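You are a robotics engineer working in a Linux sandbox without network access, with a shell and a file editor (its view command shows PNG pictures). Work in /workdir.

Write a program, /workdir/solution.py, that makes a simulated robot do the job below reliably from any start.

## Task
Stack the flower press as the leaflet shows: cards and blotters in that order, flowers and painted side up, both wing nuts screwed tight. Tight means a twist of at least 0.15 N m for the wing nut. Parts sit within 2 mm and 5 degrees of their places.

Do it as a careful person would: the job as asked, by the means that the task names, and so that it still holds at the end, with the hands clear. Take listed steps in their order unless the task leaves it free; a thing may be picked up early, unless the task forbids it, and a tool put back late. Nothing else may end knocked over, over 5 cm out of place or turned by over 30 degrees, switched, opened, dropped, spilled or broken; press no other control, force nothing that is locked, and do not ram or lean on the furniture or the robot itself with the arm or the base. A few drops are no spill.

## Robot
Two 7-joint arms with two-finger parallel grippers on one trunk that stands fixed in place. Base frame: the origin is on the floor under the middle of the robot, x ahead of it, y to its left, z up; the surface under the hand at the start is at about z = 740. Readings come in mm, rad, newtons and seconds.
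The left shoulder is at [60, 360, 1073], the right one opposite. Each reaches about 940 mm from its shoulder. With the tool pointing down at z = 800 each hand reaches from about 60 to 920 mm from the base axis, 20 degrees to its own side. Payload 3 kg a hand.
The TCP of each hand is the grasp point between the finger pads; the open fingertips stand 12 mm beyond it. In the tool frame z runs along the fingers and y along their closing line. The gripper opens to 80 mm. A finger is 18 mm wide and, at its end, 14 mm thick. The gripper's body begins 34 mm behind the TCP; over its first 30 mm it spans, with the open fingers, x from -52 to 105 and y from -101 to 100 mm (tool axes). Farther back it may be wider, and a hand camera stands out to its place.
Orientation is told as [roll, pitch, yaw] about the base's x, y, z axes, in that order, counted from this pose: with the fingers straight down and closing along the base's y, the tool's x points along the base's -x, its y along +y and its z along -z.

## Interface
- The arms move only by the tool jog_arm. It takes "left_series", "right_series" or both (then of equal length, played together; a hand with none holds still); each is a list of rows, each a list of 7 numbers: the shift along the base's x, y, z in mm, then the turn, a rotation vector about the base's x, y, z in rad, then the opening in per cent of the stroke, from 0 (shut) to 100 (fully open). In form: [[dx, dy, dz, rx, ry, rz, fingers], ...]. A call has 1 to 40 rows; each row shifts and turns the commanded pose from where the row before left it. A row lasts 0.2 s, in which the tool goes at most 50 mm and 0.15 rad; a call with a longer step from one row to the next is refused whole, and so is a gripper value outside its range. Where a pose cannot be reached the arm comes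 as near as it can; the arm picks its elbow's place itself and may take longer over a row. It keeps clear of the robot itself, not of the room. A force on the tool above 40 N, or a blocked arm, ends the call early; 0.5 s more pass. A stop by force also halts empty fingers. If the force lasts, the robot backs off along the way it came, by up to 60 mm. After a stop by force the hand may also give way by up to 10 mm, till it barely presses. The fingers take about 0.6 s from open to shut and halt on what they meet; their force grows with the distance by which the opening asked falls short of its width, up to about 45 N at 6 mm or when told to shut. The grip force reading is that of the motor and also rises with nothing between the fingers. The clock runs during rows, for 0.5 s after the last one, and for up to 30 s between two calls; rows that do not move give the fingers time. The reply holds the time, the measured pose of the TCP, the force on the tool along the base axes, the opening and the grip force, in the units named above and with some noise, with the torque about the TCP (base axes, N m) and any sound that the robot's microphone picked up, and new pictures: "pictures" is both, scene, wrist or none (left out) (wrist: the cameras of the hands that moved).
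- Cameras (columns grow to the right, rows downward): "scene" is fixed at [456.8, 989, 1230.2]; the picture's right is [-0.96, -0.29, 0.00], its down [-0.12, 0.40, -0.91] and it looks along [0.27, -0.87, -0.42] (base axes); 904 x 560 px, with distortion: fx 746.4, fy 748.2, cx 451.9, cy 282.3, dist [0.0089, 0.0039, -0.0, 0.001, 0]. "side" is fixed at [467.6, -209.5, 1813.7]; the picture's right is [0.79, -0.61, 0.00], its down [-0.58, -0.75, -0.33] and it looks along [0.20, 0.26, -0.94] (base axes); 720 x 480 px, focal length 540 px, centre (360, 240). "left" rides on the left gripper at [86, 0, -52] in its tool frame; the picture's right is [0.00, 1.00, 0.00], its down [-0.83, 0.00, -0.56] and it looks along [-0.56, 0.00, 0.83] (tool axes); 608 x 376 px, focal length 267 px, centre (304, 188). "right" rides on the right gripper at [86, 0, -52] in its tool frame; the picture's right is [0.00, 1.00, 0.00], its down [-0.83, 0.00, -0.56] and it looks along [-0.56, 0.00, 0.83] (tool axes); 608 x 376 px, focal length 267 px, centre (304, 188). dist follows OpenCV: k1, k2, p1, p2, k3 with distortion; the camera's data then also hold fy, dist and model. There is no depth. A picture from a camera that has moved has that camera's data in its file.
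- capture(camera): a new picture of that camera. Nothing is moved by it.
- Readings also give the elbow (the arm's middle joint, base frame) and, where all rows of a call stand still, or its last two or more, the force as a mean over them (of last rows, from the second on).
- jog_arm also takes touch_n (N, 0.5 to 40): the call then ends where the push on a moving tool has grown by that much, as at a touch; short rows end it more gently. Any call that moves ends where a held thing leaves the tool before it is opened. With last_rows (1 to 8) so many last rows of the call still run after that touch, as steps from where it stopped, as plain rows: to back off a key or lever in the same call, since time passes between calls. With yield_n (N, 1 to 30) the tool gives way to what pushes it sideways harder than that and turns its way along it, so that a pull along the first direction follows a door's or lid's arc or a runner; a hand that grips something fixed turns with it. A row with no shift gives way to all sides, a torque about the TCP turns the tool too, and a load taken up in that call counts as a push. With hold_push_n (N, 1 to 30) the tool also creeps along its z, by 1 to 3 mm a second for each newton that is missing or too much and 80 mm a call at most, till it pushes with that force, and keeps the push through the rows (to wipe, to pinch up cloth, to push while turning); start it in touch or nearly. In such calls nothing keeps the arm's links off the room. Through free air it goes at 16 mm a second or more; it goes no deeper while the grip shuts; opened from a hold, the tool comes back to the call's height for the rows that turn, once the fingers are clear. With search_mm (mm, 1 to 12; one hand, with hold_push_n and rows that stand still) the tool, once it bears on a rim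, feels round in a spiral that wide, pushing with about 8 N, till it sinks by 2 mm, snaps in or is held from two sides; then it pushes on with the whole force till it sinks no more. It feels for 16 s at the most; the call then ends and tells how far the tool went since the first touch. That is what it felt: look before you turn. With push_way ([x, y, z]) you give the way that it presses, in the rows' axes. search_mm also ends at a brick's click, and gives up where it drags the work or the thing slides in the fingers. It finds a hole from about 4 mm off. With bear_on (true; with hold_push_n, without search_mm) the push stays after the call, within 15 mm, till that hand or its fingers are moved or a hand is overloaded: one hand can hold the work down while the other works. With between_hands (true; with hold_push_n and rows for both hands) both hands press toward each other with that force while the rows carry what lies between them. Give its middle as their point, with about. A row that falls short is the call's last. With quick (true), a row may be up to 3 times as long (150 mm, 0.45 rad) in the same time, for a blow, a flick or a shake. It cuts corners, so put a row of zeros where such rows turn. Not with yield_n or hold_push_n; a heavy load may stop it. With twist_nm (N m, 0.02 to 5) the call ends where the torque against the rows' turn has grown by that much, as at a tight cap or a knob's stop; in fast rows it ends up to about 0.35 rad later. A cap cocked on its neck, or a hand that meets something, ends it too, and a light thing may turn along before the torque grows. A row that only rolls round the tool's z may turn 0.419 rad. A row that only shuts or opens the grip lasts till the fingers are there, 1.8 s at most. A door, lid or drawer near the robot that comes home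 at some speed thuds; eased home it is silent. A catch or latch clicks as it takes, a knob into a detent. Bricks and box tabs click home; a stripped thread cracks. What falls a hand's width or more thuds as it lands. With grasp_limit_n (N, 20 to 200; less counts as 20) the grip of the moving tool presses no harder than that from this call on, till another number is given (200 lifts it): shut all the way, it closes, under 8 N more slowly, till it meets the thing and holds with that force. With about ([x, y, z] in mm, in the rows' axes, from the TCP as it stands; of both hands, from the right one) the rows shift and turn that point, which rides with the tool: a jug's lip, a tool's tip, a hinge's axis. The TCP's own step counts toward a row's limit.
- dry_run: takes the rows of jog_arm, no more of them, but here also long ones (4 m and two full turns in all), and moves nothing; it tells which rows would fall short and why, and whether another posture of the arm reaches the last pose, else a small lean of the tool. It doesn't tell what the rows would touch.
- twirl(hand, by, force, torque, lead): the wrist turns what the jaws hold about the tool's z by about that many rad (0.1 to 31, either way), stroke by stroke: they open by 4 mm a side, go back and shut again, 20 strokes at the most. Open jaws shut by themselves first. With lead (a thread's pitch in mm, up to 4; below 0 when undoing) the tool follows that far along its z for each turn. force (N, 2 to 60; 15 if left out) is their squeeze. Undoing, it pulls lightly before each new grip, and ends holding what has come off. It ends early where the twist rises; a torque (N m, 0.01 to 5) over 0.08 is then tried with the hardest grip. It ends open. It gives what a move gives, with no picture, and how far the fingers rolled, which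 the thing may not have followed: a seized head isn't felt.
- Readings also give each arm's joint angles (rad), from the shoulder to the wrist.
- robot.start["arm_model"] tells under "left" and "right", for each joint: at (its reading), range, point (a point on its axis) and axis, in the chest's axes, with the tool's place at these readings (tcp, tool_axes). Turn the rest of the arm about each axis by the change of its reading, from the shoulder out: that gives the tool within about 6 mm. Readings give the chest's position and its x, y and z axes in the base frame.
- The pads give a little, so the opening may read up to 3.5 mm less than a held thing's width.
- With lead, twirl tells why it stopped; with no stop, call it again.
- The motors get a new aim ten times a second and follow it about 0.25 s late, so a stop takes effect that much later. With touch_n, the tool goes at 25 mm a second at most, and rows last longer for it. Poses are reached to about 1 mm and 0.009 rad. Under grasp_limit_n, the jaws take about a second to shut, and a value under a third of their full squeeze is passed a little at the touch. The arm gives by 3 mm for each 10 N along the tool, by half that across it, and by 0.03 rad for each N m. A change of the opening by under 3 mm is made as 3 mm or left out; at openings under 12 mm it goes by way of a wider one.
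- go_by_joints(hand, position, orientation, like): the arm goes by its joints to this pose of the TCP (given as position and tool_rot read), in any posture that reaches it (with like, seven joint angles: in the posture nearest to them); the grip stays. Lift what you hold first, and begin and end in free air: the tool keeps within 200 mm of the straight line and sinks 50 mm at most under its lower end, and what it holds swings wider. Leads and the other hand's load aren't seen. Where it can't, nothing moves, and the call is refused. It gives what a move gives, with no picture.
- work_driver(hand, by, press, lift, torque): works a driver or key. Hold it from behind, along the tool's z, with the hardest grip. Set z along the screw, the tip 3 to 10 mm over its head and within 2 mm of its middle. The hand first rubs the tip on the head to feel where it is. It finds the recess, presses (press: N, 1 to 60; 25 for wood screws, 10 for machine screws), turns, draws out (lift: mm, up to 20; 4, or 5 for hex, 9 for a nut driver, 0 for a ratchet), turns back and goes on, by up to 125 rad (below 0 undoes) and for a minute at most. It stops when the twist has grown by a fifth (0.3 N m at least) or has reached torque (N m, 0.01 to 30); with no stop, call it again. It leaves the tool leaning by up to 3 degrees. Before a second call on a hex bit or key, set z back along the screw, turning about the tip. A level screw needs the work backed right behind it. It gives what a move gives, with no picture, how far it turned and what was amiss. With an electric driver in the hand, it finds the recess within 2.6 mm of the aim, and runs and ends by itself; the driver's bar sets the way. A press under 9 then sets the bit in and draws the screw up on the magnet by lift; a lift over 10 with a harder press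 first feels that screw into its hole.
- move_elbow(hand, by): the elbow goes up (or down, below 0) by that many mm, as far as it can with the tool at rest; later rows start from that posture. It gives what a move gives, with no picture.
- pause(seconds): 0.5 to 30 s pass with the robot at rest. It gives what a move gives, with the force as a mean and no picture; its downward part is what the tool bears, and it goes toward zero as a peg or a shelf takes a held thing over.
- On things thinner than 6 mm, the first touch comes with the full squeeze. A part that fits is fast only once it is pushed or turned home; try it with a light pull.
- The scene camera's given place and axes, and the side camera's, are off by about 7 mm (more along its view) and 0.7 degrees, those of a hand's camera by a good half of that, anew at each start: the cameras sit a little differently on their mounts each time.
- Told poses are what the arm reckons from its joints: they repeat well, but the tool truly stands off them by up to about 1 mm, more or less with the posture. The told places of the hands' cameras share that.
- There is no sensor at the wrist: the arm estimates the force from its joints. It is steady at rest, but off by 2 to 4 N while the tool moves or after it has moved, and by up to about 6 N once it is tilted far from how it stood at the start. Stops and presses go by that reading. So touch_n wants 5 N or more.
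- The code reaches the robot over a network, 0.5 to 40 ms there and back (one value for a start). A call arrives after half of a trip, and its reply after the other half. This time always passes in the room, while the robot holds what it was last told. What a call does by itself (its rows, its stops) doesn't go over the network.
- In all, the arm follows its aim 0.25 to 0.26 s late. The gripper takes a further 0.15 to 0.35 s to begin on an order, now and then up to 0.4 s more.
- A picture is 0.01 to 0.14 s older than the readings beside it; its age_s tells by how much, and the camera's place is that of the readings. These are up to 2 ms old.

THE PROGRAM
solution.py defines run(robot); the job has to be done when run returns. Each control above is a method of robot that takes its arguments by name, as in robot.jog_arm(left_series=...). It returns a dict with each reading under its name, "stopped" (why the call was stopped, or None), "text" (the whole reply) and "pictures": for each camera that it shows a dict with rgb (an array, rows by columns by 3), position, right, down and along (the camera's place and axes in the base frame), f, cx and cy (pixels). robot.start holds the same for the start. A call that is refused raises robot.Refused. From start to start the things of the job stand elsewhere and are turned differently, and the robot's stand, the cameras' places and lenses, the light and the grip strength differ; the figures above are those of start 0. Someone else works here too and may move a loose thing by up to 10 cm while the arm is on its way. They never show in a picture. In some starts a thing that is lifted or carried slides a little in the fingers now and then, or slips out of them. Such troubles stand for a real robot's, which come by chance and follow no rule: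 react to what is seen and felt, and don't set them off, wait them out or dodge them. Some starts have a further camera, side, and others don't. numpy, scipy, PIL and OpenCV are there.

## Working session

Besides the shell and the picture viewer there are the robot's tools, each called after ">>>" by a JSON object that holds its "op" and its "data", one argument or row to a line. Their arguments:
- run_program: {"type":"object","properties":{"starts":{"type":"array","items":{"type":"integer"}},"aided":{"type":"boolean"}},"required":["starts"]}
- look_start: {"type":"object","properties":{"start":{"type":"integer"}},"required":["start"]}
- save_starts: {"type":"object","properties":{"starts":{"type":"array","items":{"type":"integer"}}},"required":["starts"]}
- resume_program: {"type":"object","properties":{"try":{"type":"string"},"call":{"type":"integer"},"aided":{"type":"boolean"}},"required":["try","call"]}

Start 0 reads:
time_s: 0.0
left_position: [638.9, 231.7, 1076.3]
left_tool_rot: [0.0, 0.0, -0.002]
left_contact_force: [0.0, 0.0, 0.0]
left_wrist_torque: [0.0, 0.0, 0.0]
left_grip_width: 80.0
left_grasp_force: 0.0
left_joint angles: [0.124, 0.131, 0.099, 1.888, -0.014, 1.122, 0.227]
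left_elbow: [180.9, 337.1, 1376.1]
right_position: [564.9, -334.5, 982.2]
right_tool_rot: [0.0, 0.0, 0.0]
right_contact_force: [0.0, 0.0, 0.0]
right_wrist_torque: [0.0, 0.0, 0.0]
right_grip_width: 80.0
right_grasp_force: 0.1
right_joint angles: [0.04, -0.009, 0.01, 2.327, 0.0, 0.824, 0.051]
right_elbow: [139.9, -356.0, 1389.9]
chest position: [-0.0, 0.1, 1073.0]
chest axes: [[1.0, -0.0004, 0.0], [0.0004, 1.0, 0.0], [0.0, 0.0, 1.0]]
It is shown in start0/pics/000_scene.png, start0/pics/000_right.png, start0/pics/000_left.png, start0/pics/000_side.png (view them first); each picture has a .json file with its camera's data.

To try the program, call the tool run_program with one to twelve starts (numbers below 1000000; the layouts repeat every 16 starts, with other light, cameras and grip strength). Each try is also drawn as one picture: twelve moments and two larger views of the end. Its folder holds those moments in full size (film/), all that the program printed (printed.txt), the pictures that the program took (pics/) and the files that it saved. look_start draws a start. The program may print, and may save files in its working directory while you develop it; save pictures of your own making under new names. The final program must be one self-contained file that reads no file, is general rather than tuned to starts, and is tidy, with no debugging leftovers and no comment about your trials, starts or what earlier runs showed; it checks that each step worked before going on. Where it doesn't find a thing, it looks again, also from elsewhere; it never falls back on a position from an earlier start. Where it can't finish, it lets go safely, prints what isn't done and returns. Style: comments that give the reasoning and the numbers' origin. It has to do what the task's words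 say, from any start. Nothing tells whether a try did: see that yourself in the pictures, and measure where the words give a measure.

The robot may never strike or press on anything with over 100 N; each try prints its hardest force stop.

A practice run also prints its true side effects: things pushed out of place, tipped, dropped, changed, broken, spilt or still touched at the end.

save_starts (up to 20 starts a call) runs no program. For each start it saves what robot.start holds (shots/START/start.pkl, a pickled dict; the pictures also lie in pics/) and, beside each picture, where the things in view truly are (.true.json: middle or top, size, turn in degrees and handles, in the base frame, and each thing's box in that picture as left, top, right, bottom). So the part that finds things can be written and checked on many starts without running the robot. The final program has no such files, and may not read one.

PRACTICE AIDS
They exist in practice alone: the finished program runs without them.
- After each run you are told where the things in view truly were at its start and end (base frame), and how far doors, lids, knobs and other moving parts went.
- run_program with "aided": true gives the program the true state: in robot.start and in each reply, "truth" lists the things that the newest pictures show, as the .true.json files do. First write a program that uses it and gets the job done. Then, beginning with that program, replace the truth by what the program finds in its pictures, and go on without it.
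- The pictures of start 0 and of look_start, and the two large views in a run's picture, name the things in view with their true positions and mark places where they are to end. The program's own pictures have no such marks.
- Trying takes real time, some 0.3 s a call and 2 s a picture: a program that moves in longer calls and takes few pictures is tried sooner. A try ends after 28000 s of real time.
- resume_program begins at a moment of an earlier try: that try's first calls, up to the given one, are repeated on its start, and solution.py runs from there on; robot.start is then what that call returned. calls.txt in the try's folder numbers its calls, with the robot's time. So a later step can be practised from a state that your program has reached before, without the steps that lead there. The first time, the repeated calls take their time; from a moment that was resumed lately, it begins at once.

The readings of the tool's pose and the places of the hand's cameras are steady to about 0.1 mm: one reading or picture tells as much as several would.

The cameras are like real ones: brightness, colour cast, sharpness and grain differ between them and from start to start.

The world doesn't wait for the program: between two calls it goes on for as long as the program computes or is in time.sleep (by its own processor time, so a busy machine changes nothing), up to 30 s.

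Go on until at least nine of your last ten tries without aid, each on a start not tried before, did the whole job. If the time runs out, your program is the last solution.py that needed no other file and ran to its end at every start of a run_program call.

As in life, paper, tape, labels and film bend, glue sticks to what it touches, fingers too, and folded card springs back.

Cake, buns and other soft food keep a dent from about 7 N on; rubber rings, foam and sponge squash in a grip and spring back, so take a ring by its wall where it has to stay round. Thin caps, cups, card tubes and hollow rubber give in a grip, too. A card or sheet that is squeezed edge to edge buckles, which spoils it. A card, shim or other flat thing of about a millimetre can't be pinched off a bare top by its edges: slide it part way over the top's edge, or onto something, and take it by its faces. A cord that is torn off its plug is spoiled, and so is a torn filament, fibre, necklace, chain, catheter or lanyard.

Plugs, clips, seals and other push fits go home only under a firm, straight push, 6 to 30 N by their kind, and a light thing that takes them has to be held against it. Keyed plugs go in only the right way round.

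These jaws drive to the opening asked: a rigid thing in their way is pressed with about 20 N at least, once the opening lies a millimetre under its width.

```bash
cd /workdir; ls -laR . | head -50; for f in start0/pics/*.json; do echo $f; cat $f; echo; done; nproc; python3 -V
```

```text
.:
total 16
drwxr-xr-x  4 agent agent 4096 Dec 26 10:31 .
drwxr-xr-x 22 root  root  4096 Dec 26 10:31 ..
drwxr-xr-x  2 agent agent 4096 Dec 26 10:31 pics
drwxr-xr-x  3 agent agent 4096 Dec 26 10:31 start0

./pics:
total 8
drwxr-xr-x 2 agent agent 4096 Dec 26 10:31 .
drwxr-xr-x 4 agent agent 4096 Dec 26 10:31 ..

./start0:
total 12
drwxr-xr-x 3 agent agent 4096 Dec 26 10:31 .
drwxr-xr-x 4 agent agent 4096 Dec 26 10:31 ..
drwxr-xr-x 2 agent agent 4096 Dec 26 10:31 pics

./start0/pics:
total 1904
drwxr-xr-x 2 agent agent   4096 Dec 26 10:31 .
drwxr-xr-x 3 agent agent   4096 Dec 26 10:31 ..
-rw-r--r-- 1 agent agent    194 Jan  1  1970 000_left.json
-rw-r--r-- 1 agent agent 345795 Jan  1  1970 000_left.png
-rw-r--r-- 1 agent agent    194 Jan  1  1970 000_right.json
-rw-r--r-- 1 agent agent 339589 Jan  1  1970 000_right.png
-rw-r--r-- 1 agent agent    271 Jan  1  1970 000_scene.json
-rw-r--r-- 1 agent agent 690296 Jan  1  1970 000_scene.png
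-rw-r--r-- 1 agent agent    197 Jan  1  1970 000_side.json
-rw-r--r-- 1 agent agent 543834 Jan  1  1970 000_side.png
start0/pics/000_left.json
{"position": [553.3, 232.5, 1127.6], "right": [0.0021, 1.0, 0.0007], "down": [0.8261, -0.0021, 0.5636], "along": [0.5635, -0.0005, -0.8261], "f": 266.6, "cx": 304.0, "cy": 188.0, "age_s": 0.054}
start0/pics/000_right.json
{"position": [477.2, -335.0, 1034.3], "right": [0.0009, 1.0, 0.0009], "down": [0.8265, -0.0012, 0.5631], "along": [0.5631, 0.0003, -0.8265], "f": 266.6, "cx": 304.0, "cy": 188.0, "age_s": 0.045}
start0/pics/000_scene.json
{"position": [456.8, 989.0, 1230.2], "right": [-0.9556, -0.2946, 0.0], "down": [-0.1238, 0.4017, -0.9074], "along": [0.2673, -0.8671, -0.4204], "f": 746.4, "cx": 451.9, "cy": 282.3, "fy": 748.2, "dist": [0.0089, 0.0039, -0.0, 0.001, 0], "model": "radial", "age_s": 0.031}
start0/pics/000_side.json
{"position": [467.6, -209.5, 1813.7], "right": [0.7894, -0.6139, 0.0], "down": [-0.5796, -0.7453, -0.3295], "along": [0.2023, 0.2601, -0.9442], "f": 539.5, "cx": 360.0, "cy": 240.0, "age_s": 0.048}
2
Python 3.13.15
```

View /workdir/start0/pics/000_scene.png

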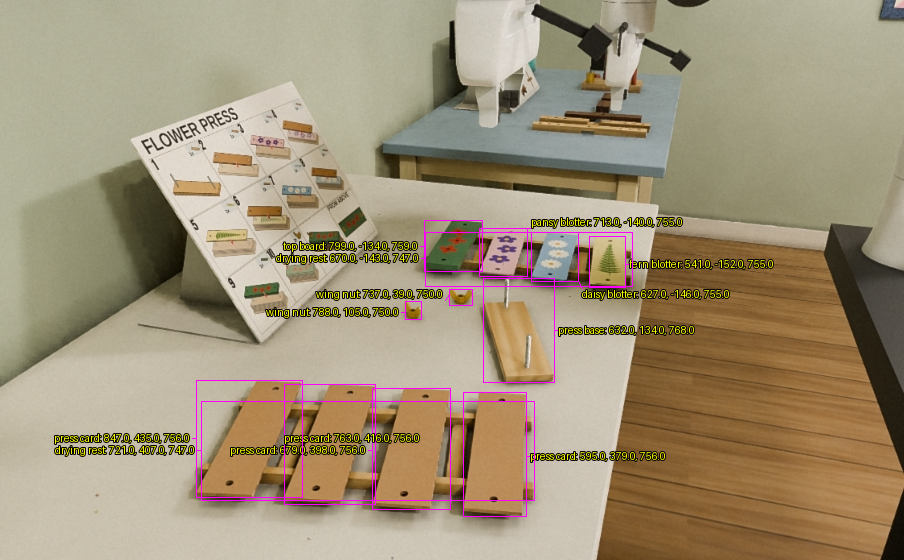

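View /workdir/start0/pics/000_right.png

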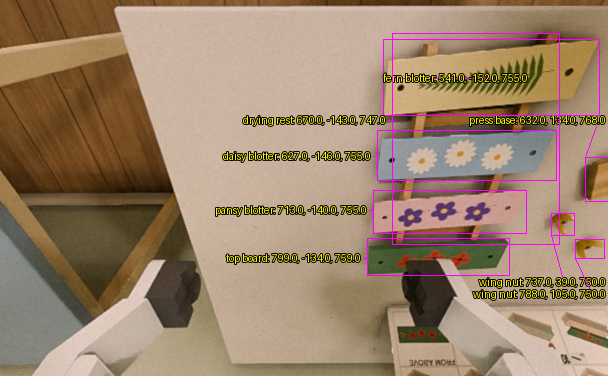

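View /workdir/start0/pics/000_left.png

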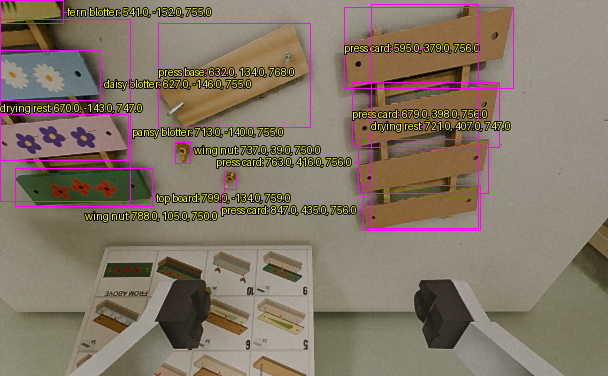

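View /workdir/start0/pics/000_side.png

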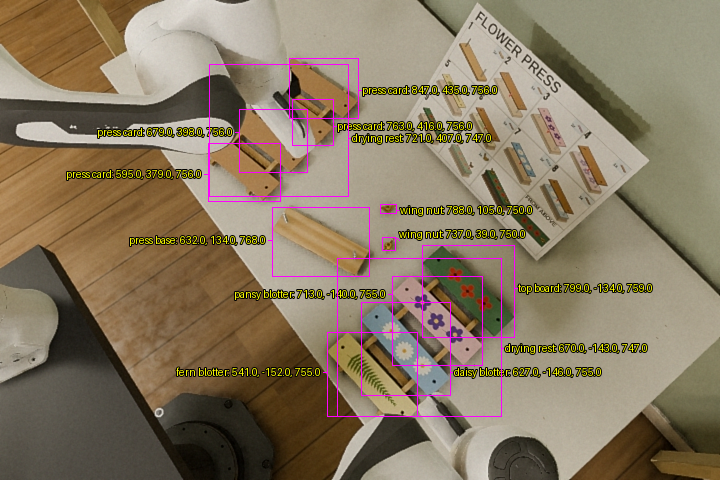

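>>> {"op": "save_starts", "data": {
  "starts": [0,1,2,3,4,5,6,7,8,9,10,11,12,13,14,15]
}}

```text
shots/0: start.pkl, pics/000_scene.true.json, pics/000_right.true.json, pics/000_left.true.json, pics/000_side.true.json
shots/1: start.pkl, pics/000_scene.true.json, pics/000_right.true.json, pics/000_left.true.json, pics/000_side.true.json
shots/2: start.pkl, pics/000_scene.true.json, pics/000_right.true.json, pics/000_left.true.json, pics/000_side.true.json
shots/3: start.pkl, pics/000_scene.true.json, pics/000_right.true.json, pics/000_left.true.json, pics/000_side.true.json
shots/4: start.pkl, pics/000_scene.true.json, pics/000_right.true.json, pics/000_left.true.json, pics/000_side.true.json
shots/5: start.pkl, pics/000_scene.true.json, pics/000_right.true.json, pics/000_left.true.json, pics/000_side.true.json
shots/6: start.pkl, pics/000_scene.true.json, pics/000_right.true.json, pics/000_left.true.json, pics/000_side.true.json
shots/7: start.pkl, pics/000_scene.true.json, pics/000_right.true.json, pics/000_left.true.json, pics/000_side.true.json
shots/8: start.pkl, pics/000_scene.true.json, pics/000_right.true.json, pics/000_left.true.json, pics/000_side.true.json
shots/9: start.pkl, pics/000_scene.true.json, pics/000_right.true.json, pics/000_left.true.json, pics/000_side.true.json
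shots/10: start.pkl, pics/000_scene.true.json, pics/000_right.true.json, pics/000_left.true.json, pics/000_side.true.json
shots/11: start.pkl, pics/000_scene.true.json, pics/000_right.true.json, pics/000_left.true.json, pics/000_side.true.json
shots/12: start.pkl, pics/000_scene.true.json, pics/000_right.true.json, pics/000_left.true.json, pics/000_side.true.json
shots/13: start.pkl, pics/000_scene.true.json, pics/000_right.true.json, pics/000_left.true.json, pics/000_side.true.json
shots/14: start.pkl, pics/000_scene.true.json, pics/000_right.true.json, pics/000_left.true.json, pics/000_side.true.json
shots/15: start.pkl, pics/000_scene.true.json, pics/000_right.true.json, pics/000_left.true.json, pics/000_side.true.json
```

```bash
cd /workdir; ls shots/0 shots/0/pics; cat shots/0/pics/000_scene.true.json; echo; python3 -c "
import pickle
d=pickle.load(open('shots/0/start.pkl','rb'))
for k,v in d.items():
    if k=='pictures':
        for c,p in v.items(): print(c,{a:(b if a!='rgb' else b.shape) for a,b in p.items()})
    else: print(k,repr(v))
"; pip list 2>/dev/null; free -g
```

```text
shots/0:
pics
start.pkl

shots/0/pics:
000_left.json
000_left.png
000_left.true.json
000_right.json
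000_right.png
000_right.true.json
000_scene.json
000_scene.png
000_scene.true.json
000_side.json
000_side.png
000_side.true.json
{"time_s": 0.0, "things": [{"name": "press base", "centre": [632.0, 134.0, 768.0], "size": [200.0, 60.0, 57.0], "yaw": -67.0, "tilt": 0, "foot_top_z": [740.0, 797.0], "box": [483, 278, 554, 382]}, {"name": "press card", "centre": [595.0, 379.0, 756.0], "size": [194.0, 54.0, 4.0], "yaw": -79.0, "tilt": 0, "foot_top_z": [754.0, 758.0], "box": [463, 392, 526, 516]}, {"name": "pansy blotter", "centre": [713.0, -140.0, 755.0], "size": [194.0, 54.0, 3.0], "yaw": -84.0, "tilt": 0, "foot_top_z": [754.0, 757.0], "box": [479, 228, 527, 276]}, {"name": "press card", "centre": [679.0, 398.0, 756.0], "size": [194.0, 54.0, 4.0], "yaw": -78.0, "tilt": 0, "foot_top_z": [754.0, 758.0], "box": [372, 388, 450, 509]}, {"name": "fern blotter", "centre": [541.0, -152.0, 755.0], "size": [194.0, 54.0, 3.0], "yaw": -85.0, "tilt": 0, "foot_top_z": [754.0, 757.0], "box": [589, 236, 625, 287]}, {"name": "press card", "centre": [763.0, 416.0, 756.0], "size": [194.0, 54.0, 4.0], "yaw": -77.0, "tilt": 0, "foot_top_z": [754.0, 758.0], "box": [284, 384, 375, 504]}, {"name": "daisy blotter", "centre": [627.0, -146.0, 755.0], "size": [194.0, 54.0, 3.0], "yaw": -87.0, "tilt": 0, "foot_top_z": [754.0, 757.0], "box": [531, 232, 578, 281]}, {"name": "press card", "centre": [847.0, 435.0, 756.0], "size": [194.0, 54.0, 4.0], "yaw": -76.0, "tilt": 0, "foot_top_z": [754.0, 758.0], "box": [196, 380, 302, 497]}, {"name": "top board", "centre": [799.0, -134.0, 759.0], "size": [200.0, 56.0, 10.0], "yaw": -86.0, "tilt": 0, "foot_top_z": [754.0, 764.0], "box": [424, 220, 482, 271]}, {"name": "wing nut", "centre": [737.0, 39.0, 750.0], "size": [34.0, 18.0, 20.0], "yaw": 9.0, "tilt": 0, "foot_top_z":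 [740.0, 760.0], "box": [449, 289, 472, 305]}, {"name": "wing nut", "centre": [788.0, 105.0, 750.0], "size": [34.0, 18.0, 20.0], "yaw": -30.0, "tilt": 0, "foot_top_z": [740.0, 760.0], "box": [405, 301, 421, 319]}, {"name": "drying rest", "centre": [670.0, -143.0, 747.0], "size": [120.0, 330.0, 14.0], "yaw": -86.0, "tilt": 0, "foot_top_z": [740.0, 754.0], "box": [425, 232, 632, 286]}, {"name": "drying rest", "centre": [721.0, 407.0, 747.0], "size": [120.0, 330.0, 14.0], "yaw": -77.0, "tilt": 0, "foot_top_z": [740.0, 754.0], "box": [201, 401, 534, 500]}]}
stopped None
text 'time_s: 0.0\nleft_position: [638.9, 231.7, 1076.3]\nleft_tool_rot: [0.0, 0.0, -0.002]\nleft_contact_force: [0.0, 0.0, 0.0]\nleft_wrist_torque: [0.0, 0.0, 0.0]\nleft_grip_width: 80.0\nleft_grasp_force: 0.0\nleft_joint angles: [0.124, 0.131, 0.099, 1.888, -0.014, 1.122, 0.227]\nleft_elbow: [180.9, 337.1, 1376.1]\nright_position: [564.9, -334.5, 982.2]\nright_tool_rot: [0.0, 0.0, 0.0]\nright_contact_force: [0.0, 0.0, 0.0]\nright_wrist_torque: [0.0, 0.0, 0.0]\nright_grip_width: 80.0\nright_grasp_force: 0.1\nright_joint angles: [0.04, -0.009, 0.01, 2.327, 0.0, 0.824, 0.051]\nright_elbow: [139.9, -356.0, 1389.9]\nchest position: [-0.0, 0.1, 1073.0]\nchest axes: [[1.0, -0.0004, 0.0], [0.0004, 1.0, 0.0], [0.0, 0.0, 1.0]]'
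time_s 0.0
left_position [638.9, 231.7, 1076.3]
left_tool_rot [0.0, 0.0, -0.002]
left_contact_force [0.0, 0.0, 0.0]
left_wrist_torque [0.0, 0.0, 0.0]
left_grip_width 80.0
left_grasp_force 0.0
left_joint angles [0.124, 0.131, 0.099, 1.888, -0.014, 1.122, 0.227]
left_elbow [180.9, 337.1, 1376.1]
right_position [564.9, -334.5, 982.2]
right_tool_rot [0.0, 0.0, 0.0]
right_contact_force [0.0, 0.0, 0.0]
right_wrist_torque [0.0, 0.0, 0.0]
right_grip_width 80.0
right_grasp_force 0.1
right_joint angles [0.04, -0.009, 0.01, 2.327, 0.0, 0.824, 0.051]
right_elbow [139.9, -356.0, 1389.9]
chest position [-0.0, 0.1, 1073.0]
chest axes [[1.0, -0.0004, 0.0], [0.0004, 1.0, 0.0], [0.0, 0.0, 1.0]]
scene {'position': array([ 456.8,  989. , 1230.2]), 'right': array([-0.9556, -0.2946,  0.    ]), 'down': array([-0.1238,  0.4017, -0.9074]), 'along': array([ 0.2673, -0.8671, -0.4204]), 'f': 746.4, 'cx': 451.9, 'cy': 282.3, 'fy': 748.2, 'dist': array([ 0.0089,  0.0039, -0.    ,  0.001 ,  0.    ]), 'model': 'radial', 'age_s': 0.031, 'rgb': (560, 904, 3)}
right {'position': array([ 477.2, -335. , 1034.3]), 'right': array([9.e-04, 1.e+00, 9.e-04]), 'down': array([ 0.8265, -0.0012,  0.5631]), 'along': array([ 5.631e-01,  3.000e-04, -8.265e-01]), 'f': 266.6, 'cx': 304.0, 'cy': 188.0, 'age_s': 0.045, 'rgb': (376, 608, 3)}
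left {'position': array([ 553.3,  232.5, 1127.6]), 'right': array([2.1e-03, 1.0e+00, 7.0e-04]), 'down': array([ 0.8261, -0.0021,  0.5636]), 'along': array([ 5.635e-01, -5.000e-04, -8.261e-01]), 'f': 266.6, 'cx': 304.0, 'cy': 188.0, 'age_s': 0.054, 'rgb': (376, 608, 3)}
side {'position': array([ 467.6, -209.5, 1813.7]), 'right': array([ 0.7894, -0.6139,  0.    ]), 'down': array([-0.5796, -0.7453, -0.3295]), 'along': array([ 0.2023,  0.2601, -0.9442]), 'f': 539.5, 'cx': 360.0, 'cy': 240.0, 'age_s': 0.048, 'rgb': (480, 720, 3)}
arm_model {'left': {'at': [0.12305, 0.13125, 0.09913, 1.88897, -0.01396, 1.12155, 0.22654], 'range': [[-2.86234, 2.86234], [-1.72788, 1.72788], [-2.86234, 2.86234], [0.10472, 3.03687], [-2.86234, 2.86234], [-0.57596, 3.12414], [-3.64774, 2.07694]], 'point': [[60.0, 360.0, 0.0], [60.0, 360.0, 0.0], [101.0, 354.9, 313.3], [180.8, 336.8, 302.5], [553.0, 251.8, 210.3], [553.0, 251.8, 210.3], [638.8, 231.9, 103.4]], 'axis': [[0.0, 0.0, -1.0], [0.1228, 0.9924, 0.0], [-0.1298, 0.0161, -0.9914], [0.2196, 0.9755, -0.0129], [-0.8778, 0.2033, 0.4338], [0.2255, 0.9742, -0.0003], [-0.0005, 0.0005, 1.0]], 'slides': [False, False, False, False, False, False, False], 'tcp': [638.8, 231.9, 3.4], 'tool_axes': [[-1.0, 0.0009, -0.0005], [0.0009, 1.0, -0.0005], [0.0005, -0.0005, -1.0]]}, 'right': {'at': [0.03997, -0.0082, 0.01117, 2.32617, 0.0, 0.82362, 0.05079], 'range': [[-2.86234, 2.86234], [-1.72788, 1.72788], [-2.86234, 2.86234], [0.10472, 3.03687], [-2.86234, 2.86234], [-0.57596, 3.12414], [-3.64774, 2.07694]], 'point': [[60.0, -360.0, 0.0], [60.0, -360.0, 0.0], [57.4, -360.1, 316.0], [139.8, -355.9, 316.7], [477.1, -338.7, 116.2], [477.1, -338.7, 116.2], [565.0, -334.2, 9.2]], 'axis': [[0.0, 0.0, 1.0], [-0.0399, 0.9992, 0.0], [-0.0082, -0.0003, 1.0], [-0.051, 0.9987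, -0.0001], [0.7327, 0.0373, -0.6796], [-0.051, 0.9987, -0.0001], [-0.0001, -0.0001, -1.0]], 'slides': [False, False, False, False, False, False, False], 'tcp': [565.0, -334.2, -90.8], 'tool_axes': [[-1.0, -0.0001, 0.0001], [-0.0001, 1.0, -0.0001], [-0.0001, -0.0001, -1.0]]}}
               total        used        free      shared  buff/cache   available
Mem:               3           0           3           0           0           3
Swap:              0           0           0
```

```bash
cd /workdir; cat > summ.py <<'E'
import json,pickle,glob,sys
for s in range(16):
    d=pickle.load(open(f'shots/{s}/start.pkl','rb'))
    print('==',s,list(d['pictures']),d['left_position'],d['right_position'],d['left_tool_rot'],d['right_tool_rot'],d['chest position'], d['pictures']['scene']['position'])
    th={}
    for f in glob.glob(f'shots/{s}/pics/*.true.json'):
        for t in json.load(open(f))['things']:
            th[(t['name'],tuple(t['centre']))]=t
    for k in sorted(th):
        t=th[k]; print('   ',t['name'],t['centre'],t['size'],t['yaw'],t['tilt'],t['foot_top_z'],{a:b for a,b in t.items() if a not in('name','centre','size','yaw','tilt','foot_top_z','box')} or '')
E
python3 summ.py
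python3 -c "
import cv2,numpy as np
for k in range(4):
    ims=[cv2.imread(f'shots/{s}/pics/000_scene.png') for s in range(4*k,4*k+4)]
    print([i.shape for i in ims])
    ims=[cv2.resize(i,(904,560)) for i in ims]
    cv2.imwrite(f'/tmp/sc{k}.png',np.vstack([np.hstack(ims[:2]),np.hstack(ims[2:])]))
"
```

```text
== 0 ['scene', 'right', 'left', 'side'] [638.9, 231.7, 1076.3] [564.9, -334.5, 982.2] [0.0, 0.0, -0.002] [0.0, 0.0, 0.0] [-0.0, 0.1, 1073.0] [ 456.8  989.  1230.2]
    daisy blotter [627.0, -146.0, 755.0] [194.0, 54.0, 3.0] -87.0 0 [754.0, 757.0] 
    drying rest [670.0, -143.0, 747.0] [120.0, 330.0, 14.0] -86.0 0 [740.0, 754.0] 
    drying rest [721.0, 407.0, 747.0] [120.0, 330.0, 14.0] -77.0 0 [740.0, 754.0] 
    fern blotter [541.0, -152.0, 755.0] [194.0, 54.0, 3.0] -85.0 0 [754.0, 757.0] 
    pansy blotter [713.0, -140.0, 755.0] [194.0, 54.0, 3.0] -84.0 0 [754.0, 757.0] 
    press base [632.0, 134.0, 768.0] [200.0, 60.0, 57.0] -67.0 0 [740.0, 797.0] 
    press card [595.0, 379.0, 756.0] [194.0, 54.0, 4.0] -79.0 0 [754.0, 758.0] 
    press card [679.0, 398.0, 756.0] [194.0, 54.0, 4.0] -78.0 0 [754.0, 758.0] 
    press card [763.0, 416.0, 756.0] [194.0, 54.0, 4.0] -77.0 0 [754.0, 758.0] 
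    press card [847.0, 435.0, 756.0] [194.0, 54.0, 4.0] -76.0 0 [754.0, 758.0] 
    top board [799.0, -134.0, 759.0] [200.0, 56.0, 10.0] -86.0 0 [754.0, 764.0] 
    wing nut [737.0, 39.0, 750.0] [34.0, 18.0, 20.0] 9.0 0 [740.0, 760.0] 
    wing nut [788.0, 105.0, 750.0] [34.0, 18.0, 20.0] -30.0 0 [740.0, 760.0] 
== 1 ['scene', 'right', 'left', 'side'] [481.8, 56.3, 1022.1] [566.3, -393.5, 1067.5] [0.0, 0.0, -0.002] [0.0, 0.0, -0.002] [0.1, -0.1, 1072.9] [ 415.4  846.5 1090.4]
    daisy blotter [573.0, -280.0, 755.0] [194.0, 54.0, 3.0] -94.0 0 [754.0, 757.0] 
    drying rest [616.0, -282.0, 747.0] [120.0, 330.0, 14.0] -93.0 0 [740.0, 754.0] 
    drying rest [640.0, 265.0, 747.0] [120.0, 330.0, 14.0] -96.0 0 [740.0, 754.0] 
    fern blotter [487.0, -276.0, 755.0] [194.0, 54.0, 3.0] -92.0 0 [754.0, 757.0] 
    pansy blotter [659.0, -284.0, 755.0] [194.0, 54.0, 3.0] -91.0 0 [754.0, 757.0] 
    press base [572.0, 36.0, 768.0] [200.0, 60.0, 57.0] 58.0 0 [740.0, 797.0] 
    press card [511.0, 277.0, 756.0] [194.0, 54.0, 4.0] -97.0 0 [754.0, 758.0] 
    press card [597.0, 269.0, 756.0] [194.0, 54.0, 4.0] -96.0 0 [754.0, 758.0] 
    press card [682.0, 260.0, 756.0] [194.0, 54.0, 4.0] -95.0 0 [754.0, 758.0] 
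    press card [768.0, 252.0, 756.0] [194.0, 54.0, 4.0] -94.0 0 [754.0, 758.0] 
    top board [745.0, -288.0, 759.0] [200.0, 56.0, 10.0] -93.0 0 [754.0, 764.0] 
    wing nut [659.0, -126.0, 750.0] [34.0, 18.0, 20.0] 10.0 0 [740.0, 760.0] 
    wing nut [734.0, -1.0, 750.0] [34.0, 18.0, 20.0] -102.0 0 [740.0, 760.0] 
== 2 ['scene', 'right', 'left', 'side'] [593.3, 181.1, 1005.9] [516.6, -204.1, 1027.8] [0.0, 0.0, 0.0] [0.0, 0.0, 0.0] [0.0, -0.0, 1073.1] [ 307.6  945.7 1113.7]
    daisy blotter [605.0, -120.0, 755.0] [194.0, 54.0, 3.0] -103.0 0 [754.0, 757.0] 
    drying rest [645.0, 389.0, 747.0] [120.0, 330.0, 14.0] -83.0 0 [740.0, 754.0] 
    drying rest [647.0, -129.0, 747.0] [120.0, 330.0, 14.0] -102.0 0 [740.0, 754.0] 
    fern blotter [520.0, -103.0, 755.0] [194.0, 54.0, 3.0] -101.0 0 [754.0, 757.0] 
    leaflet [965.0, 73.0, 873.0] [420.0, 193.0, 265.0] -83.0 0 [740.0, 1005.0] 
    pansy blotter [689.0, -137.0, 755.0] [194.0, 54.0, 3.0] -100.0 0 [754.0, 757.0] 
    press base [707.0, 98.0, 768.0] [200.0, 60.0, 57.0] 11.0 0 [740.0, 797.0] 
    press card [516.0, 374.0, 756.0] [194.0, 54.0, 4.0] -85.0 0 [754.0, 758.0] 
    press card [602.0, 384.0, 756.0] [194.0, 54.0, 4.0] -84.0 0 [754.0, 758.0] 
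    press card [687.0, 394.0, 756.0] [194.0, 54.0, 4.0] -83.0 0 [754.0, 758.0] 
    press card [773.0, 404.0, 756.0] [194.0, 54.0, 4.0] -82.0 0 [754.0, 758.0] 
    top board [773.0, -154.0, 759.0] [200.0, 56.0, 10.0] -102.0 0 [754.0, 764.0] 
    wing nut [539.0, 154.0, 750.0] [34.0, 18.0, 20.0] 93.0 0 [740.0, 760.0] 
    wing nut [662.0, 237.0, 750.0] [34.0, 18.0, 20.0] 176.0 0 [740.0, 760.0] 
== 3 ['scene', 'right', 'left', 'side'] [668.2, 181.6, 1072.0] [630.6, -300.4, 1082.8] [0.0, 0.0, 0.0] [0.0, 0.0, -0.002] [-0.0, -0.1, 1072.8] [ 257.6  881.3 1240. ]
    daisy blotter [639.0, -206.0, 755.0] [194.0, 54.0, 3.0] -86.0 0 [754.0, 757.0] 
    drying rest [675.0, 408.0, 747.0] [120.0, 330.0, 14.0] -79.0 0 [740.0, 754.0] 
    drying rest [682.0, -202.0, 747.0] [120.0, 330.0, 14.0] -85.0 0 [740.0, 754.0] 
    fern blotter [554.0, -214.0, 755.0] [194.0, 54.0, 3.0] -84.0 0 [754.0, 757.0] 
    pansy blotter [725.0, -198.0, 755.0] [194.0, 54.0, 3.0] -83.0 0 [754.0, 757.0] 
    press base [686.0, 160.0, 768.0] [200.0, 60.0, 57.0] 11.0 0 [740.0, 797.0] 
    press card [548.0, 383.0, 756.0] [194.0, 54.0, 4.0] -80.0 0 [754.0, 758.0] 
    press card [632.0, 399.0, 756.0] [194.0, 54.0, 4.0] -79.0 0 [754.0, 758.0] 
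    press card [717.0, 416.0, 756.0] [194.0, 54.0, 4.0] -78.0 0 [754.0, 758.0] 
    press card [801.0, 433.0, 756.0] [194.0, 54.0, 4.0] -77.0 0 [754.0, 758.0] 
    top board [811.0, -190.0, 759.0] [200.0, 56.0, 10.0] -85.0 0 [754.0, 764.0] 
    wing nut [530.0, 159.0, 750.0] [34.0, 18.0, 20.0] -83.0 0 [740.0, 760.0] 
    wing nut [692.0, 39.0, 750.0] [34.0, 18.0, 20.0] 98.0 0 [740.0, 760.0] 
== 4 ['scene', 'right', 'left', 'side'] [530.1, 143.5, 1010.5] [524.7, -352.9, 1045.0] [0.0, 0.0, 0.0] [0.0, 0.002, 0.0] [0.0, -0.1, 1073.2] [ 472.6  977.2 1118.6]
    daisy blotter [727.0, -174.0, 755.0] [194.0, 54.0, 3.0] -102.0 0 [754.0, 757.0] 
    drying rest [760.0, 406.0, 747.0] [120.0, 330.0, 14.0] -101.0 0 [740.0, 754.0] 
    drying rest [769.0, -182.0, 747.0] [120.0, 330.0, 14.0] -101.0 0 [740.0, 754.0] 
    fern blotter [643.0, -158.0, 755.0] [194.0, 54.0, 3.0] -100.0 0 [754.0, 757.0] 
    pansy blotter [812.0, -190.0, 755.0] [194.0, 54.0, 3.0] -99.0 0 [754.0, 757.0] 
    press base [703.0, 131.0, 768.0] [200.0, 60.0, 57.0] -69.0 0 [740.0, 797.0] 
    press card [633.0, 431.0, 756.0] [194.0, 54.0, 4.0] -103.0 0 [754.0, 758.0] 
    press card [718.0, 414.0, 756.0] [194.0, 54.0, 4.0] -102.0 0 [754.0, 758.0] 
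    press card [802.0, 398.0, 756.0] [194.0, 54.0, 4.0] -101.0 0 [754.0, 758.0] 
    press card [886.0, 381.0, 756.0] [194.0, 54.0, 4.0] -100.0 0 [754.0, 758.0] 
    top board [896.0, -207.0, 759.0] [200.0, 56.0, 10.0] -101.0 0 [754.0, 764.0] 
    wing nut [573.0, 117.0, 750.0] [34.0, 18.0, 20.0] -22.0 0 [740.0, 760.0] 
    wing nut [662.0, -11.0, 750.0] [34.0, 18.0, 20.0] 54.0 0 [740.0, 760.0] 
== 5 ['scene', 'right', 'left', 'side'] [539.7, 228.8, 994.0] [525.4, -216.9, 1060.0] [0.0, 0.0, 0.0] [0.0, 0.0, 0.0] [0.1, 0.0, 1073.0] [ 229.9 -616.9 1062.3]
    daisy blotter [698.0, -94.0, 755.0] [194.0, 54.0, 3.0] -101.0 0 [754.0, 757.0] 
    drying rest [667.0, 488.0, 747.0] [120.0, 330.0, 14.0] -92.0 0 [740.0, 754.0] 
    drying rest [740.0, -101.0, 747.0] [120.0, 330.0, 14.0] -100.0 0 [740.0, 754.0] 
    fern blotter [613.0, -80.0, 755.0] [194.0, 54.0, 3.0] -99.0 0 [754.0, 757.0] 
    pansy blotter [783.0, -108.0, 755.0] [194.0, 54.0, 3.0] -98.0 0 [754.0, 757.0] 
    press base [627.0, 141.0, 768.0] [200.0, 60.0, 57.0] 84.0 0 [740.0, 797.0] 
    press card [538.0, 493.0, 756.0] [194.0, 54.0, 4.0] -94.0 0 [754.0, 758.0] 
    press card [624.0, 490.0, 756.0] [194.0, 54.0, 4.0] -93.0 0 [754.0, 758.0] 
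    press card [710.0, 487.0, 756.0] [194.0, 54.0, 4.0] -92.0 0 [754.0, 758.0] 
    press card [796.0, 483.0, 756.0] [194.0, 54.0, 4.0] -91.0 0 [754.0, 758.0] 
    top board [868.0, -123.0, 759.0] [200.0, 56.0, 10.0] -100.0 0 [754.0, 764.0] 
    wing nut [718.0, 176.0, 750.0] [34.0, 18.0, 20.0] 120.0 0 [740.0, 760.0] 
    wing nut [840.0, 58.0, 750.0] [34.0, 18.0, 20.0] -98.0 0 [740.0, 760.0] 
== 6 ['scene', 'right', 'left', 'side'] [526.6, 246.7, 1002.9] [543.8, -238.6, 1085.7] [0.0, 0.0, -0.003] [0.0, 0.0, -0.002] [0.0, -0.1, 1072.9] [-209.3 1042.8 1345.6]
    daisy blotter [680.0, -106.0, 755.0] [194.0, 54.0, 3.0] -93.0 0 [754.0, 757.0] 
    drying rest [657.0, 441.0, 747.0] [120.0, 330.0, 14.0] -79.0 0 [740.0, 754.0] 
    drying rest [723.0, -107.0, 747.0] [120.0, 330.0, 14.0] -92.0 0 [740.0, 754.0] 
    fern blotter [594.0, -103.0, 755.0] [194.0, 54.0, 3.0] -91.0 0 [754.0, 757.0] 
    pansy blotter [766.0, -108.0, 755.0] [194.0, 54.0, 3.0] -90.0 0 [754.0, 757.0] 
    press base [556.0, 189.0, 768.0] [200.0, 60.0, 57.0] -78.0 0 [740.0, 797.0] 
    press card [530.0, 418.0, 756.0] [194.0, 54.0, 4.0] -81.0 0 [754.0, 758.0] 
    press card [615.0, 433.0, 756.0] [194.0, 54.0, 4.0] -80.0 0 [754.0, 758.0] 
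    press card [699.0, 449.0, 756.0] [194.0, 54.0, 4.0] -79.0 0 [754.0, 758.0] 
    press card [784.0, 465.0, 756.0] [194.0, 54.0, 4.0] -78.0 0 [754.0, 758.0] 
    top board [852.0, -111.0, 759.0] [200.0, 56.0, 10.0] -92.0 0 [754.0, 764.0] 
    wing nut [693.0, 159.0, 750.0] [34.0, 18.0, 20.0] -120.0 0 [740.0, 760.0] 
    wing nut [702.0, 295.0, 750.0] [34.0, 18.0, 20.0] -141.0 0 [740.0, 760.0] 
== 7 ['scene', 'right', 'left', 'side'] [584.4, 229.5, 990.6] [588.9, -188.2, 1022.7] [0.0, 0.0, 0.0] [0.0, 0.0, 0.0] [-0.0, -0.0, 1072.9] [ 266.7 -651.7 1107.3]
    daisy blotter [594.0, -122.0, 755.0] [194.0, 54.0, 3.0] -86.0 0 [754.0, 757.0] 
    drying rest [633.0, 427.0, 747.0] [120.0, 330.0, 14.0] -89.0 0 [740.0, 754.0] 
    drying rest [637.0, -118.0, 747.0] [120.0, 330.0, 14.0] -85.0 0 [740.0, 754.0] 
    fern blotter [509.0, -129.0, 755.0] [194.0, 54.0, 3.0] -84.0 0 [754.0, 757.0] 
    leaflet [959.0, 254.0, 873.0] [420.0, 193.0, 265.0] -98.0 0 [740.0, 1005.0] 
    pansy blotter [680.0, -115.0, 755.0] [194.0, 54.0, 3.0] -84.0 0 [754.0, 757.0] 
    press base [608.0, 223.0, 768.0] [200.0, 60.0, 57.0] 6.0 0 [740.0, 797.0] 
    press card [504.0, 424.0, 756.0] [194.0, 54.0, 4.0] -90.0 0 [754.0, 758.0] 
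    press card [590.0, 426.0, 756.0] [194.0, 54.0, 4.0] -89.0 0 [754.0, 758.0] 
    press card [676.0, 428.0, 756.0] [194.0, 54.0, 4.0] -88.0 0 [754.0, 758.0] 
    press card [762.0, 430.0, 756.0] [194.0, 54.0, 4.0] -87.0 0 [754.0, 758.0] 
    top board [766.0, -107.0, 759.0] [200.0, 56.0, 10.0] -85.0 0 [754.0, 764.0] 
    wing nut [728.0, 72.0, 750.0] [34.0, 18.0, 20.0] -61.0 0 [740.0, 760.0] 
    wing nut [763.0, 183.0, 750.0] [34.0, 18.0, 20.0] 42.0 0 [740.0, 760.0] 
== 8 ['scene', 'right', 'left', 'side'] [506.3, 124.9, 1043.5] [583.8, -279.4, 1026.0] [0.0, 0.0, -0.002] [0.0, 0.0, -0.002] [-0.1, -0.1, 1073.0] [ 258.7 -760.7 1057.7]
    daisy blotter [592.0, -206.0, 755.0] [194.0, 54.0, 3.0] -82.0 0 [754.0, 757.0] 
    drying rest [634.0, -199.0, 747.0] [120.0, 330.0, 14.0] -81.0 0 [740.0, 754.0] 
    drying rest [689.0, 396.0, 747.0] [120.0, 330.0, 14.0] -74.0 0 [740.0, 754.0] 
    fern blotter [507.0, -220.0, 755.0] [194.0, 54.0, 3.0] -80.0 0 [754.0, 757.0] 
    pansy blotter [677.0, -192.0, 755.0] [194.0, 54.0, 3.0] -79.0 0 [754.0, 757.0] 
    press base [605.0, 64.0, 768.0] [200.0, 60.0, 57.0] -104.0 0 [740.0, 797.0] 
    press card [565.0, 361.0, 756.0] [194.0, 54.0, 4.0] -76.0 0 [754.0, 758.0] 
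    press card [647.0, 384.0, 756.0] [194.0, 54.0, 4.0] -75.0 0 [754.0, 758.0] 
    press card [730.0, 408.0, 756.0] [194.0, 54.0, 4.0] -74.0 0 [754.0, 758.0] 
    press card [813.0, 431.0, 756.0] [194.0, 54.0, 4.0] -73.0 0 [754.0, 758.0] 
    top board [761.0, -178.0, 759.0] [200.0, 56.0, 10.0] -81.0 0 [754.0, 764.0] 
    wing nut [614.0, 221.0, 750.0] [34.0, 18.0, 20.0] -68.0 0 [740.0, 760.0] 
    wing nut [821.0, 149.0, 750.0] [34.0, 18.0, 20.0] 150.0 0 [740.0, 760.0] 
== 9 ['scene', 'right', 'left', 'side'] [597.7, 172.2, 1077.6] [538.8, -255.3, 1006.9] [0.0, 0.0, 0.0] [0.0, 0.0, -0.002] [-0.0, 0.0, 1073.0] [ 256.7 -659.4 1075.4]
    daisy blotter [613.0, -156.0, 755.0] [194.0, 54.0, 3.0] -88.0 0 [754.0, 757.0] 
    drying rest [656.0, -155.0, 747.0] [120.0, 330.0, 14.0] -87.0 0 [740.0, 754.0] 
    drying rest [657.0, 362.0, 747.0] [120.0, 330.0, 14.0] -94.0 0 [740.0, 754.0] 
    fern blotter [527.0, -160.0, 755.0] [194.0, 54.0, 3.0] -86.0 0 [754.0, 757.0] 
    pansy blotter [699.0, -153.0, 755.0] [194.0, 54.0, 3.0] -86.0 0 [754.0, 757.0] 
    press base [644.0, 153.0, 768.0] [200.0, 60.0, 57.0] 20.0 0 [740.0, 797.0] 
    press card [529.0, 371.0, 756.0] [194.0, 54.0, 4.0] -96.0 0 [754.0, 758.0] 
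    press card [615.0, 365.0, 756.0] [194.0, 54.0, 4.0] -95.0 0 [754.0, 758.0] 
    press card [700.0, 358.0, 756.0] [194.0, 54.0, 4.0] -94.0 0 [754.0, 758.0] 
    press card [786.0, 352.0, 756.0] [194.0, 54.0, 4.0] -93.0 0 [754.0, 758.0] 
    top board [785.0, -149.0, 759.0] [200.0, 56.0, 10.0] -87.0 0 [754.0, 764.0] 
    wing nut [654.0, -18.0, 750.0] [34.0, 18.0, 20.0] -128.0 0 [740.0, 760.0] 
    wing nut [791.0, 120.0, 750.0] [34.0, 18.0, 20.0] 180.0 0 [740.0, 760.0] 
== 10 ['scene', 'right', 'left', 'side'] [560.3, 104.5, 1023.3] [420.7, -332.0, 1034.5] [0.0, 0.0, 0.0] [0.0, 0.0, 0.0] [-0.0, -0.1, 1073.0] [  98.4  694.1 1078. ]
    daisy blotter [641.0, -255.0, 755.0] [194.0, 54.0, 3.0] -77.0 0 [754.0, 757.0] 
    drying rest [683.0, -245.0, 747.0] [120.0, 330.0, 14.0] -76.0 0 [740.0, 754.0] 
    drying rest [706.0, 294.0, 747.0] [120.0, 330.0, 14.0] -89.0 0 [740.0, 754.0] 
    fern blotter [557.0, -275.0, 755.0] [194.0, 54.0, 3.0] -75.0 0 [754.0, 757.0] 
    pansy blotter [724.0, -235.0, 755.0] [194.0, 54.0, 3.0] -75.0 0 [754.0, 757.0] 
    press base [718.0, 78.0, 768.0] [200.0, 60.0, 57.0] 150.0 0 [740.0, 797.0] 
    press card [577.0, 293.0, 756.0] [194.0, 54.0, 4.0] -91.0 0 [754.0, 758.0] 
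    press card [663.0, 294.0, 756.0] [194.0, 54.0, 4.0] -90.0 0 [754.0, 758.0] 
    press card [749.0, 295.0, 756.0] [194.0, 54.0, 4.0] -89.0 0 [754.0, 758.0] 
    press card [835.0, 296.0, 756.0] [194.0, 54.0, 4.0] -88.0 0 [754.0, 758.0] 
    top board [808.0, -214.0, 759.0] [200.0, 56.0, 10.0] -76.0 0 [754.0, 764.0] 
    wing nut [547.0, -54.0, 750.0] [34.0, 18.0, 20.0] 97.0 0 [740.0, 760.0] 
    wing nut [627.0, -91.0, 750.0] [34.0, 18.0, 20.0] -64.0 0 [740.0, 760.0] 
== 11 ['scene', 'right', 'left', 'side'] [517.2, 108.5, 992.7] [496.0, -370.7, 1081.0] [0.0, 0.0, 0.0] [0.0, 0.002, 0.0] [0.0, -0.2, 1073.2] [ 320.3 -812.1 1069.3]
    daisy blotter [583.0, -260.0, 755.0] [194.0, 54.0, 3.0] -93.0 0 [754.0, 757.0] 
    drying rest [623.0, 317.0, 747.0] [120.0, 330.0, 14.0] -95.0 0 [740.0, 754.0] 
    drying rest [626.0, -262.0, 747.0] [120.0, 330.0, 14.0] -92.0 0 [740.0, 754.0] 
    fern blotter [497.0, -257.0, 755.0] [194.0, 54.0, 3.0] -91.0 0 [754.0, 757.0] 
    pansy blotter [669.0, -263.0, 755.0] [194.0, 54.0, 3.0] -91.0 0 [754.0, 757.0] 
    press base [674.0, -75.0, 768.0] [200.0, 60.0, 57.0] -171.0 0 [740.0, 797.0] 
    press card [494.0, 329.0, 756.0] [194.0, 54.0, 4.0] -97.0 0 [754.0, 758.0] 
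    press card [580.0, 321.0, 756.0] [194.0, 54.0, 4.0] -96.0 0 [754.0, 758.0] 
    press card [666.0, 313.0, 756.0] [194.0, 54.0, 4.0] -95.0 0 [754.0, 758.0] 
    press card [751.0, 305.0, 756.0] [194.0, 54.0, 4.0] -94.0 0 [754.0, 758.0] 
    top board [755.0, -267.0, 759.0] [200.0, 56.0, 10.0] -92.0 0 [754.0, 764.0] 
    wing nut [614.0, 48.0, 750.0] [34.0, 18.0, 20.0] -51.0 0 [740.0, 760.0] 
    wing nut [672.0, 75.0, 750.0] [34.0, 18.0, 20.0] -146.0 0 [740.0, 760.0] 
== 12 ['scene', 'right', 'left', 'side'] [490.4, 250.2, 1056.1] [509.2, -167.7, 1022.5] [0.0, 0.0, 0.002] [0.0, 0.002, 0.0] [-0.0, 0.2, 1072.9] [-201.7 1219.  1222.3]
    daisy blotter [604.0, 0.0, 755.0] [194.0, 54.0, 3.0] -85.0 0 [754.0, 757.0] 
    drying rest [647.0, 5.0, 747.0] [120.0, 330.0, 14.0] -84.0 0 [740.0, 754.0] 
    fern blotter [518.0, -9.0, 755.0] [194.0, 54.0, 3.0] -83.0 0 [754.0, 757.0] 
    pansy blotter [689.0, 10.0, 755.0] [194.0, 54.0, 3.0] -82.0 0 [754.0, 757.0] 
    press base [637.0, 174.0, 768.0] [200.0, 60.0, 57.0] -178.0 0 [740.0, 797.0] 
    press card [524.0, 579.0, 756.0] [194.0, 54.0, 4.0] -84.0 0 [754.0, 758.0] 
    press card [609.0, 590.0, 756.0] [194.0, 54.0, 4.0] -83.0 0 [754.0, 758.0] 
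    press card [695.0, 601.0, 756.0] [194.0, 54.0, 4.0] -82.0 0 [754.0, 758.0] 
    press card [780.0, 612.0, 756.0] [194.0, 54.0, 4.0] -81.0 0 [754.0, 758.0] 
    top board [775.0, 20.0, 759.0] [200.0, 56.0, 10.0] -84.0 0 [754.0, 764.0] 
    wing nut [652.0, 345.0, 750.0] [34.0, 18.0, 20.0] -54.0 0 [740.0, 760.0] 
    wing nut [893.0, 97.0, 750.0] [34.0, 18.0, 20.0] -33.0 0 [740.0, 760.0] 
== 13 ['scene', 'right', 'left', 'side'] [628.9, 211.2, 987.8] [518.5, -361.9, 1043.2] [0.0, 0.0, 0.0] [-0.004, -0.002, 0.009] [0.0, 0.2, 1072.9] [ 102.7 1133.1 1221.1]
    daisy blotter [710.0, -212.0, 755.0] [194.0, 54.0, 3.0] -99.0 0 [754.0, 757.0] 
    drying rest [635.0, 293.0, 747.0] [120.0, 330.0, 14.0] -100.0 0 [740.0, 754.0] 
    drying rest [753.0, -218.0, 747.0] [120.0, 330.0, 14.0] -98.0 0 [740.0, 754.0] 
    fern blotter [625.0, -200.0, 755.0] [194.0, 54.0, 3.0] -97.0 0 [754.0, 757.0] 
    leaflet [960.0, 137.0, 873.0] [420.0, 193.0, 265.0] -90.0 0 [740.0, 1005.0] 
    pansy blotter [796.0, -224.0, 755.0] [194.0, 54.0, 3.0] -97.0 0 [754.0, 757.0] 
    press base [547.0, 71.0, 768.0] [200.0, 60.0, 57.0] -128.0 0 [740.0, 797.0] 
    press card [508.0, 316.0, 756.0] [194.0, 54.0, 4.0] -102.0 0 [754.0, 758.0] 
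    press card [592.0, 300.0, 756.0] [194.0, 54.0, 4.0] -101.0 0 [754.0, 758.0] 
    press card [677.0, 285.0, 756.0] [194.0, 54.0, 4.0] -100.0 0 [754.0, 758.0] 
    press card [762.0, 270.0, 756.0] [194.0, 54.0, 4.0] -99.0 0 [754.0, 758.0] 
    top board [881.0, -237.0, 759.0] [200.0, 56.0, 10.0] -98.0 0 [754.0, 764.0] 
    wing nut [693.0, 13.0, 750.0] [34.0, 18.0, 20.0] -117.0 0 [740.0, 760.0] 
    wing nut [729.0, -68.0, 750.0] [34.0, 18.0, 20.0] 101.0 0 [740.0, 760.0] 
== 14 ['scene', 'right', 'left', 'side'] [621.3, 225.1, 985.7] [472.5, -211.8, 1011.8] [0.0, 0.0, 0.0] [0.0, 0.0, 0.002] [-0.0, -0.2, 1073.0] [  11.7 1104.9 1260. ]
    daisy blotter [590.0, -204.0, 755.0] [194.0, 54.0, 3.0] -105.0 0 [754.0, 757.0] 
    drying rest [632.0, -215.0, 747.0] [120.0, 330.0, 14.0] -104.0 0 [740.0, 754.0] 
    drying rest [636.0, 317.0, 747.0] [120.0, 330.0, 14.0] -91.0 0 [740.0, 754.0] 
    fern blotter [507.0, -183.0, 755.0] [194.0, 54.0, 3.0] -103.0 0 [754.0, 757.0] 
    leaflet [942.0, 54.0, 873.0] [420.0, 193.0, 265.0] -91.0 0 [740.0, 1005.0] 
    pansy blotter [673.0, -226.0, 755.0] [194.0, 54.0, 3.0] -103.0 0 [754.0, 757.0] 
    press base [562.0, 165.0, 768.0] [200.0, 60.0, 57.0] -179.0 0 [740.0, 797.0] 
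    press card [507.0, 320.0, 756.0] [194.0, 54.0, 4.0] -93.0 0 [754.0, 758.0] 
    press card [593.0, 318.0, 756.0] [194.0, 54.0, 4.0] -92.0 0 [754.0, 758.0] 
    press card [679.0, 316.0, 756.0] [194.0, 54.0, 4.0] -91.0 0 [754.0, 758.0] 
    press card [765.0, 315.0, 756.0] [194.0, 54.0, 4.0] -90.0 0 [754.0, 758.0] 
    top board [757.0, -247.0, 759.0] [200.0, 56.0, 10.0] -104.0 0 [754.0, 764.0] 
    wing nut [548.0, -16.0, 750.0] [34.0, 18.0, 20.0] -92.0 0 [740.0, 760.0] 
    wing nut [778.0, 97.0, 750.0] [34.0, 18.0, 20.0] -70.0 0 [740.0, 760.0] 
== 15 ['scene', 'right', 'left', 'side'] [483.3, 41.6, 1027.1] [486.8, -355.0, 993.0] [0.0, -0.001, -0.002] [0.0, 0.002, 0.0] [0.0, 0.1, 1073.1] [ 107.7 -689.5 1064.6]
    daisy blotter [637.0, -272.0, 755.0] [194.0, 54.0, 3.0] -82.0 0 [754.0, 757.0] 
    drying rest [636.0, 253.0, 747.0] [120.0, 330.0, 14.0] -91.0 0 [740.0, 754.0] 
    drying rest [680.0, -266.0, 747.0] [120.0, 330.0, 14.0] -81.0 0 [740.0, 754.0] 
    fern blotter [552.0, -285.0, 755.0] [194.0, 54.0, 3.0] -80.0 0 [754.0, 757.0] 
    pansy blotter [722.0, -259.0, 755.0] [194.0, 54.0, 3.0] -80.0 0 [754.0, 757.0] 
    press base [749.0, -27.0, 768.0] [200.0, 60.0, 57.0] -2.0 0 [740.0, 797.0] 
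    press card [507.0, 256.0, 756.0] [194.0, 54.0, 4.0] -92.0 0 [754.0, 758.0] 
    press card [593.0, 254.0, 756.0] [194.0, 54.0, 4.0] -91.0 0 [754.0, 758.0] 
    press card [679.0, 253.0, 756.0] [194.0, 54.0, 4.0] -90.0 0 [754.0, 758.0] 
    press card [765.0, 251.0, 756.0] [194.0, 54.0, 4.0] -89.0 0 [754.0, 758.0] 
    top board [807.0, -246.0, 759.0] [200.0, 56.0, 10.0] -81.0 0 [754.0, 764.0] 
    wing nut [581.0, 22.0, 750.0] [34.0, 18.0, 20.0] 34.0 0 [740.0, 760.0] 
    wing nut [836.0, 126.0, 750.0] [34.0, 18.0, 20.0] 58.0 0 [740.0, 760.0] 
[(560, 904, 3), (560, 904, 3), (560, 904, 3), (560, 904, 3)]
[(560, 904, 3), (560, 904, 3), (560, 904, 3), (560, 904, 3)]
[(560, 904, 3), (560, 904, 3), (560, 904, 3), (560, 904, 3)]
[(560, 904, 3), (560, 904, 3), (560, 904, 3), (560, 904, 3)]
```

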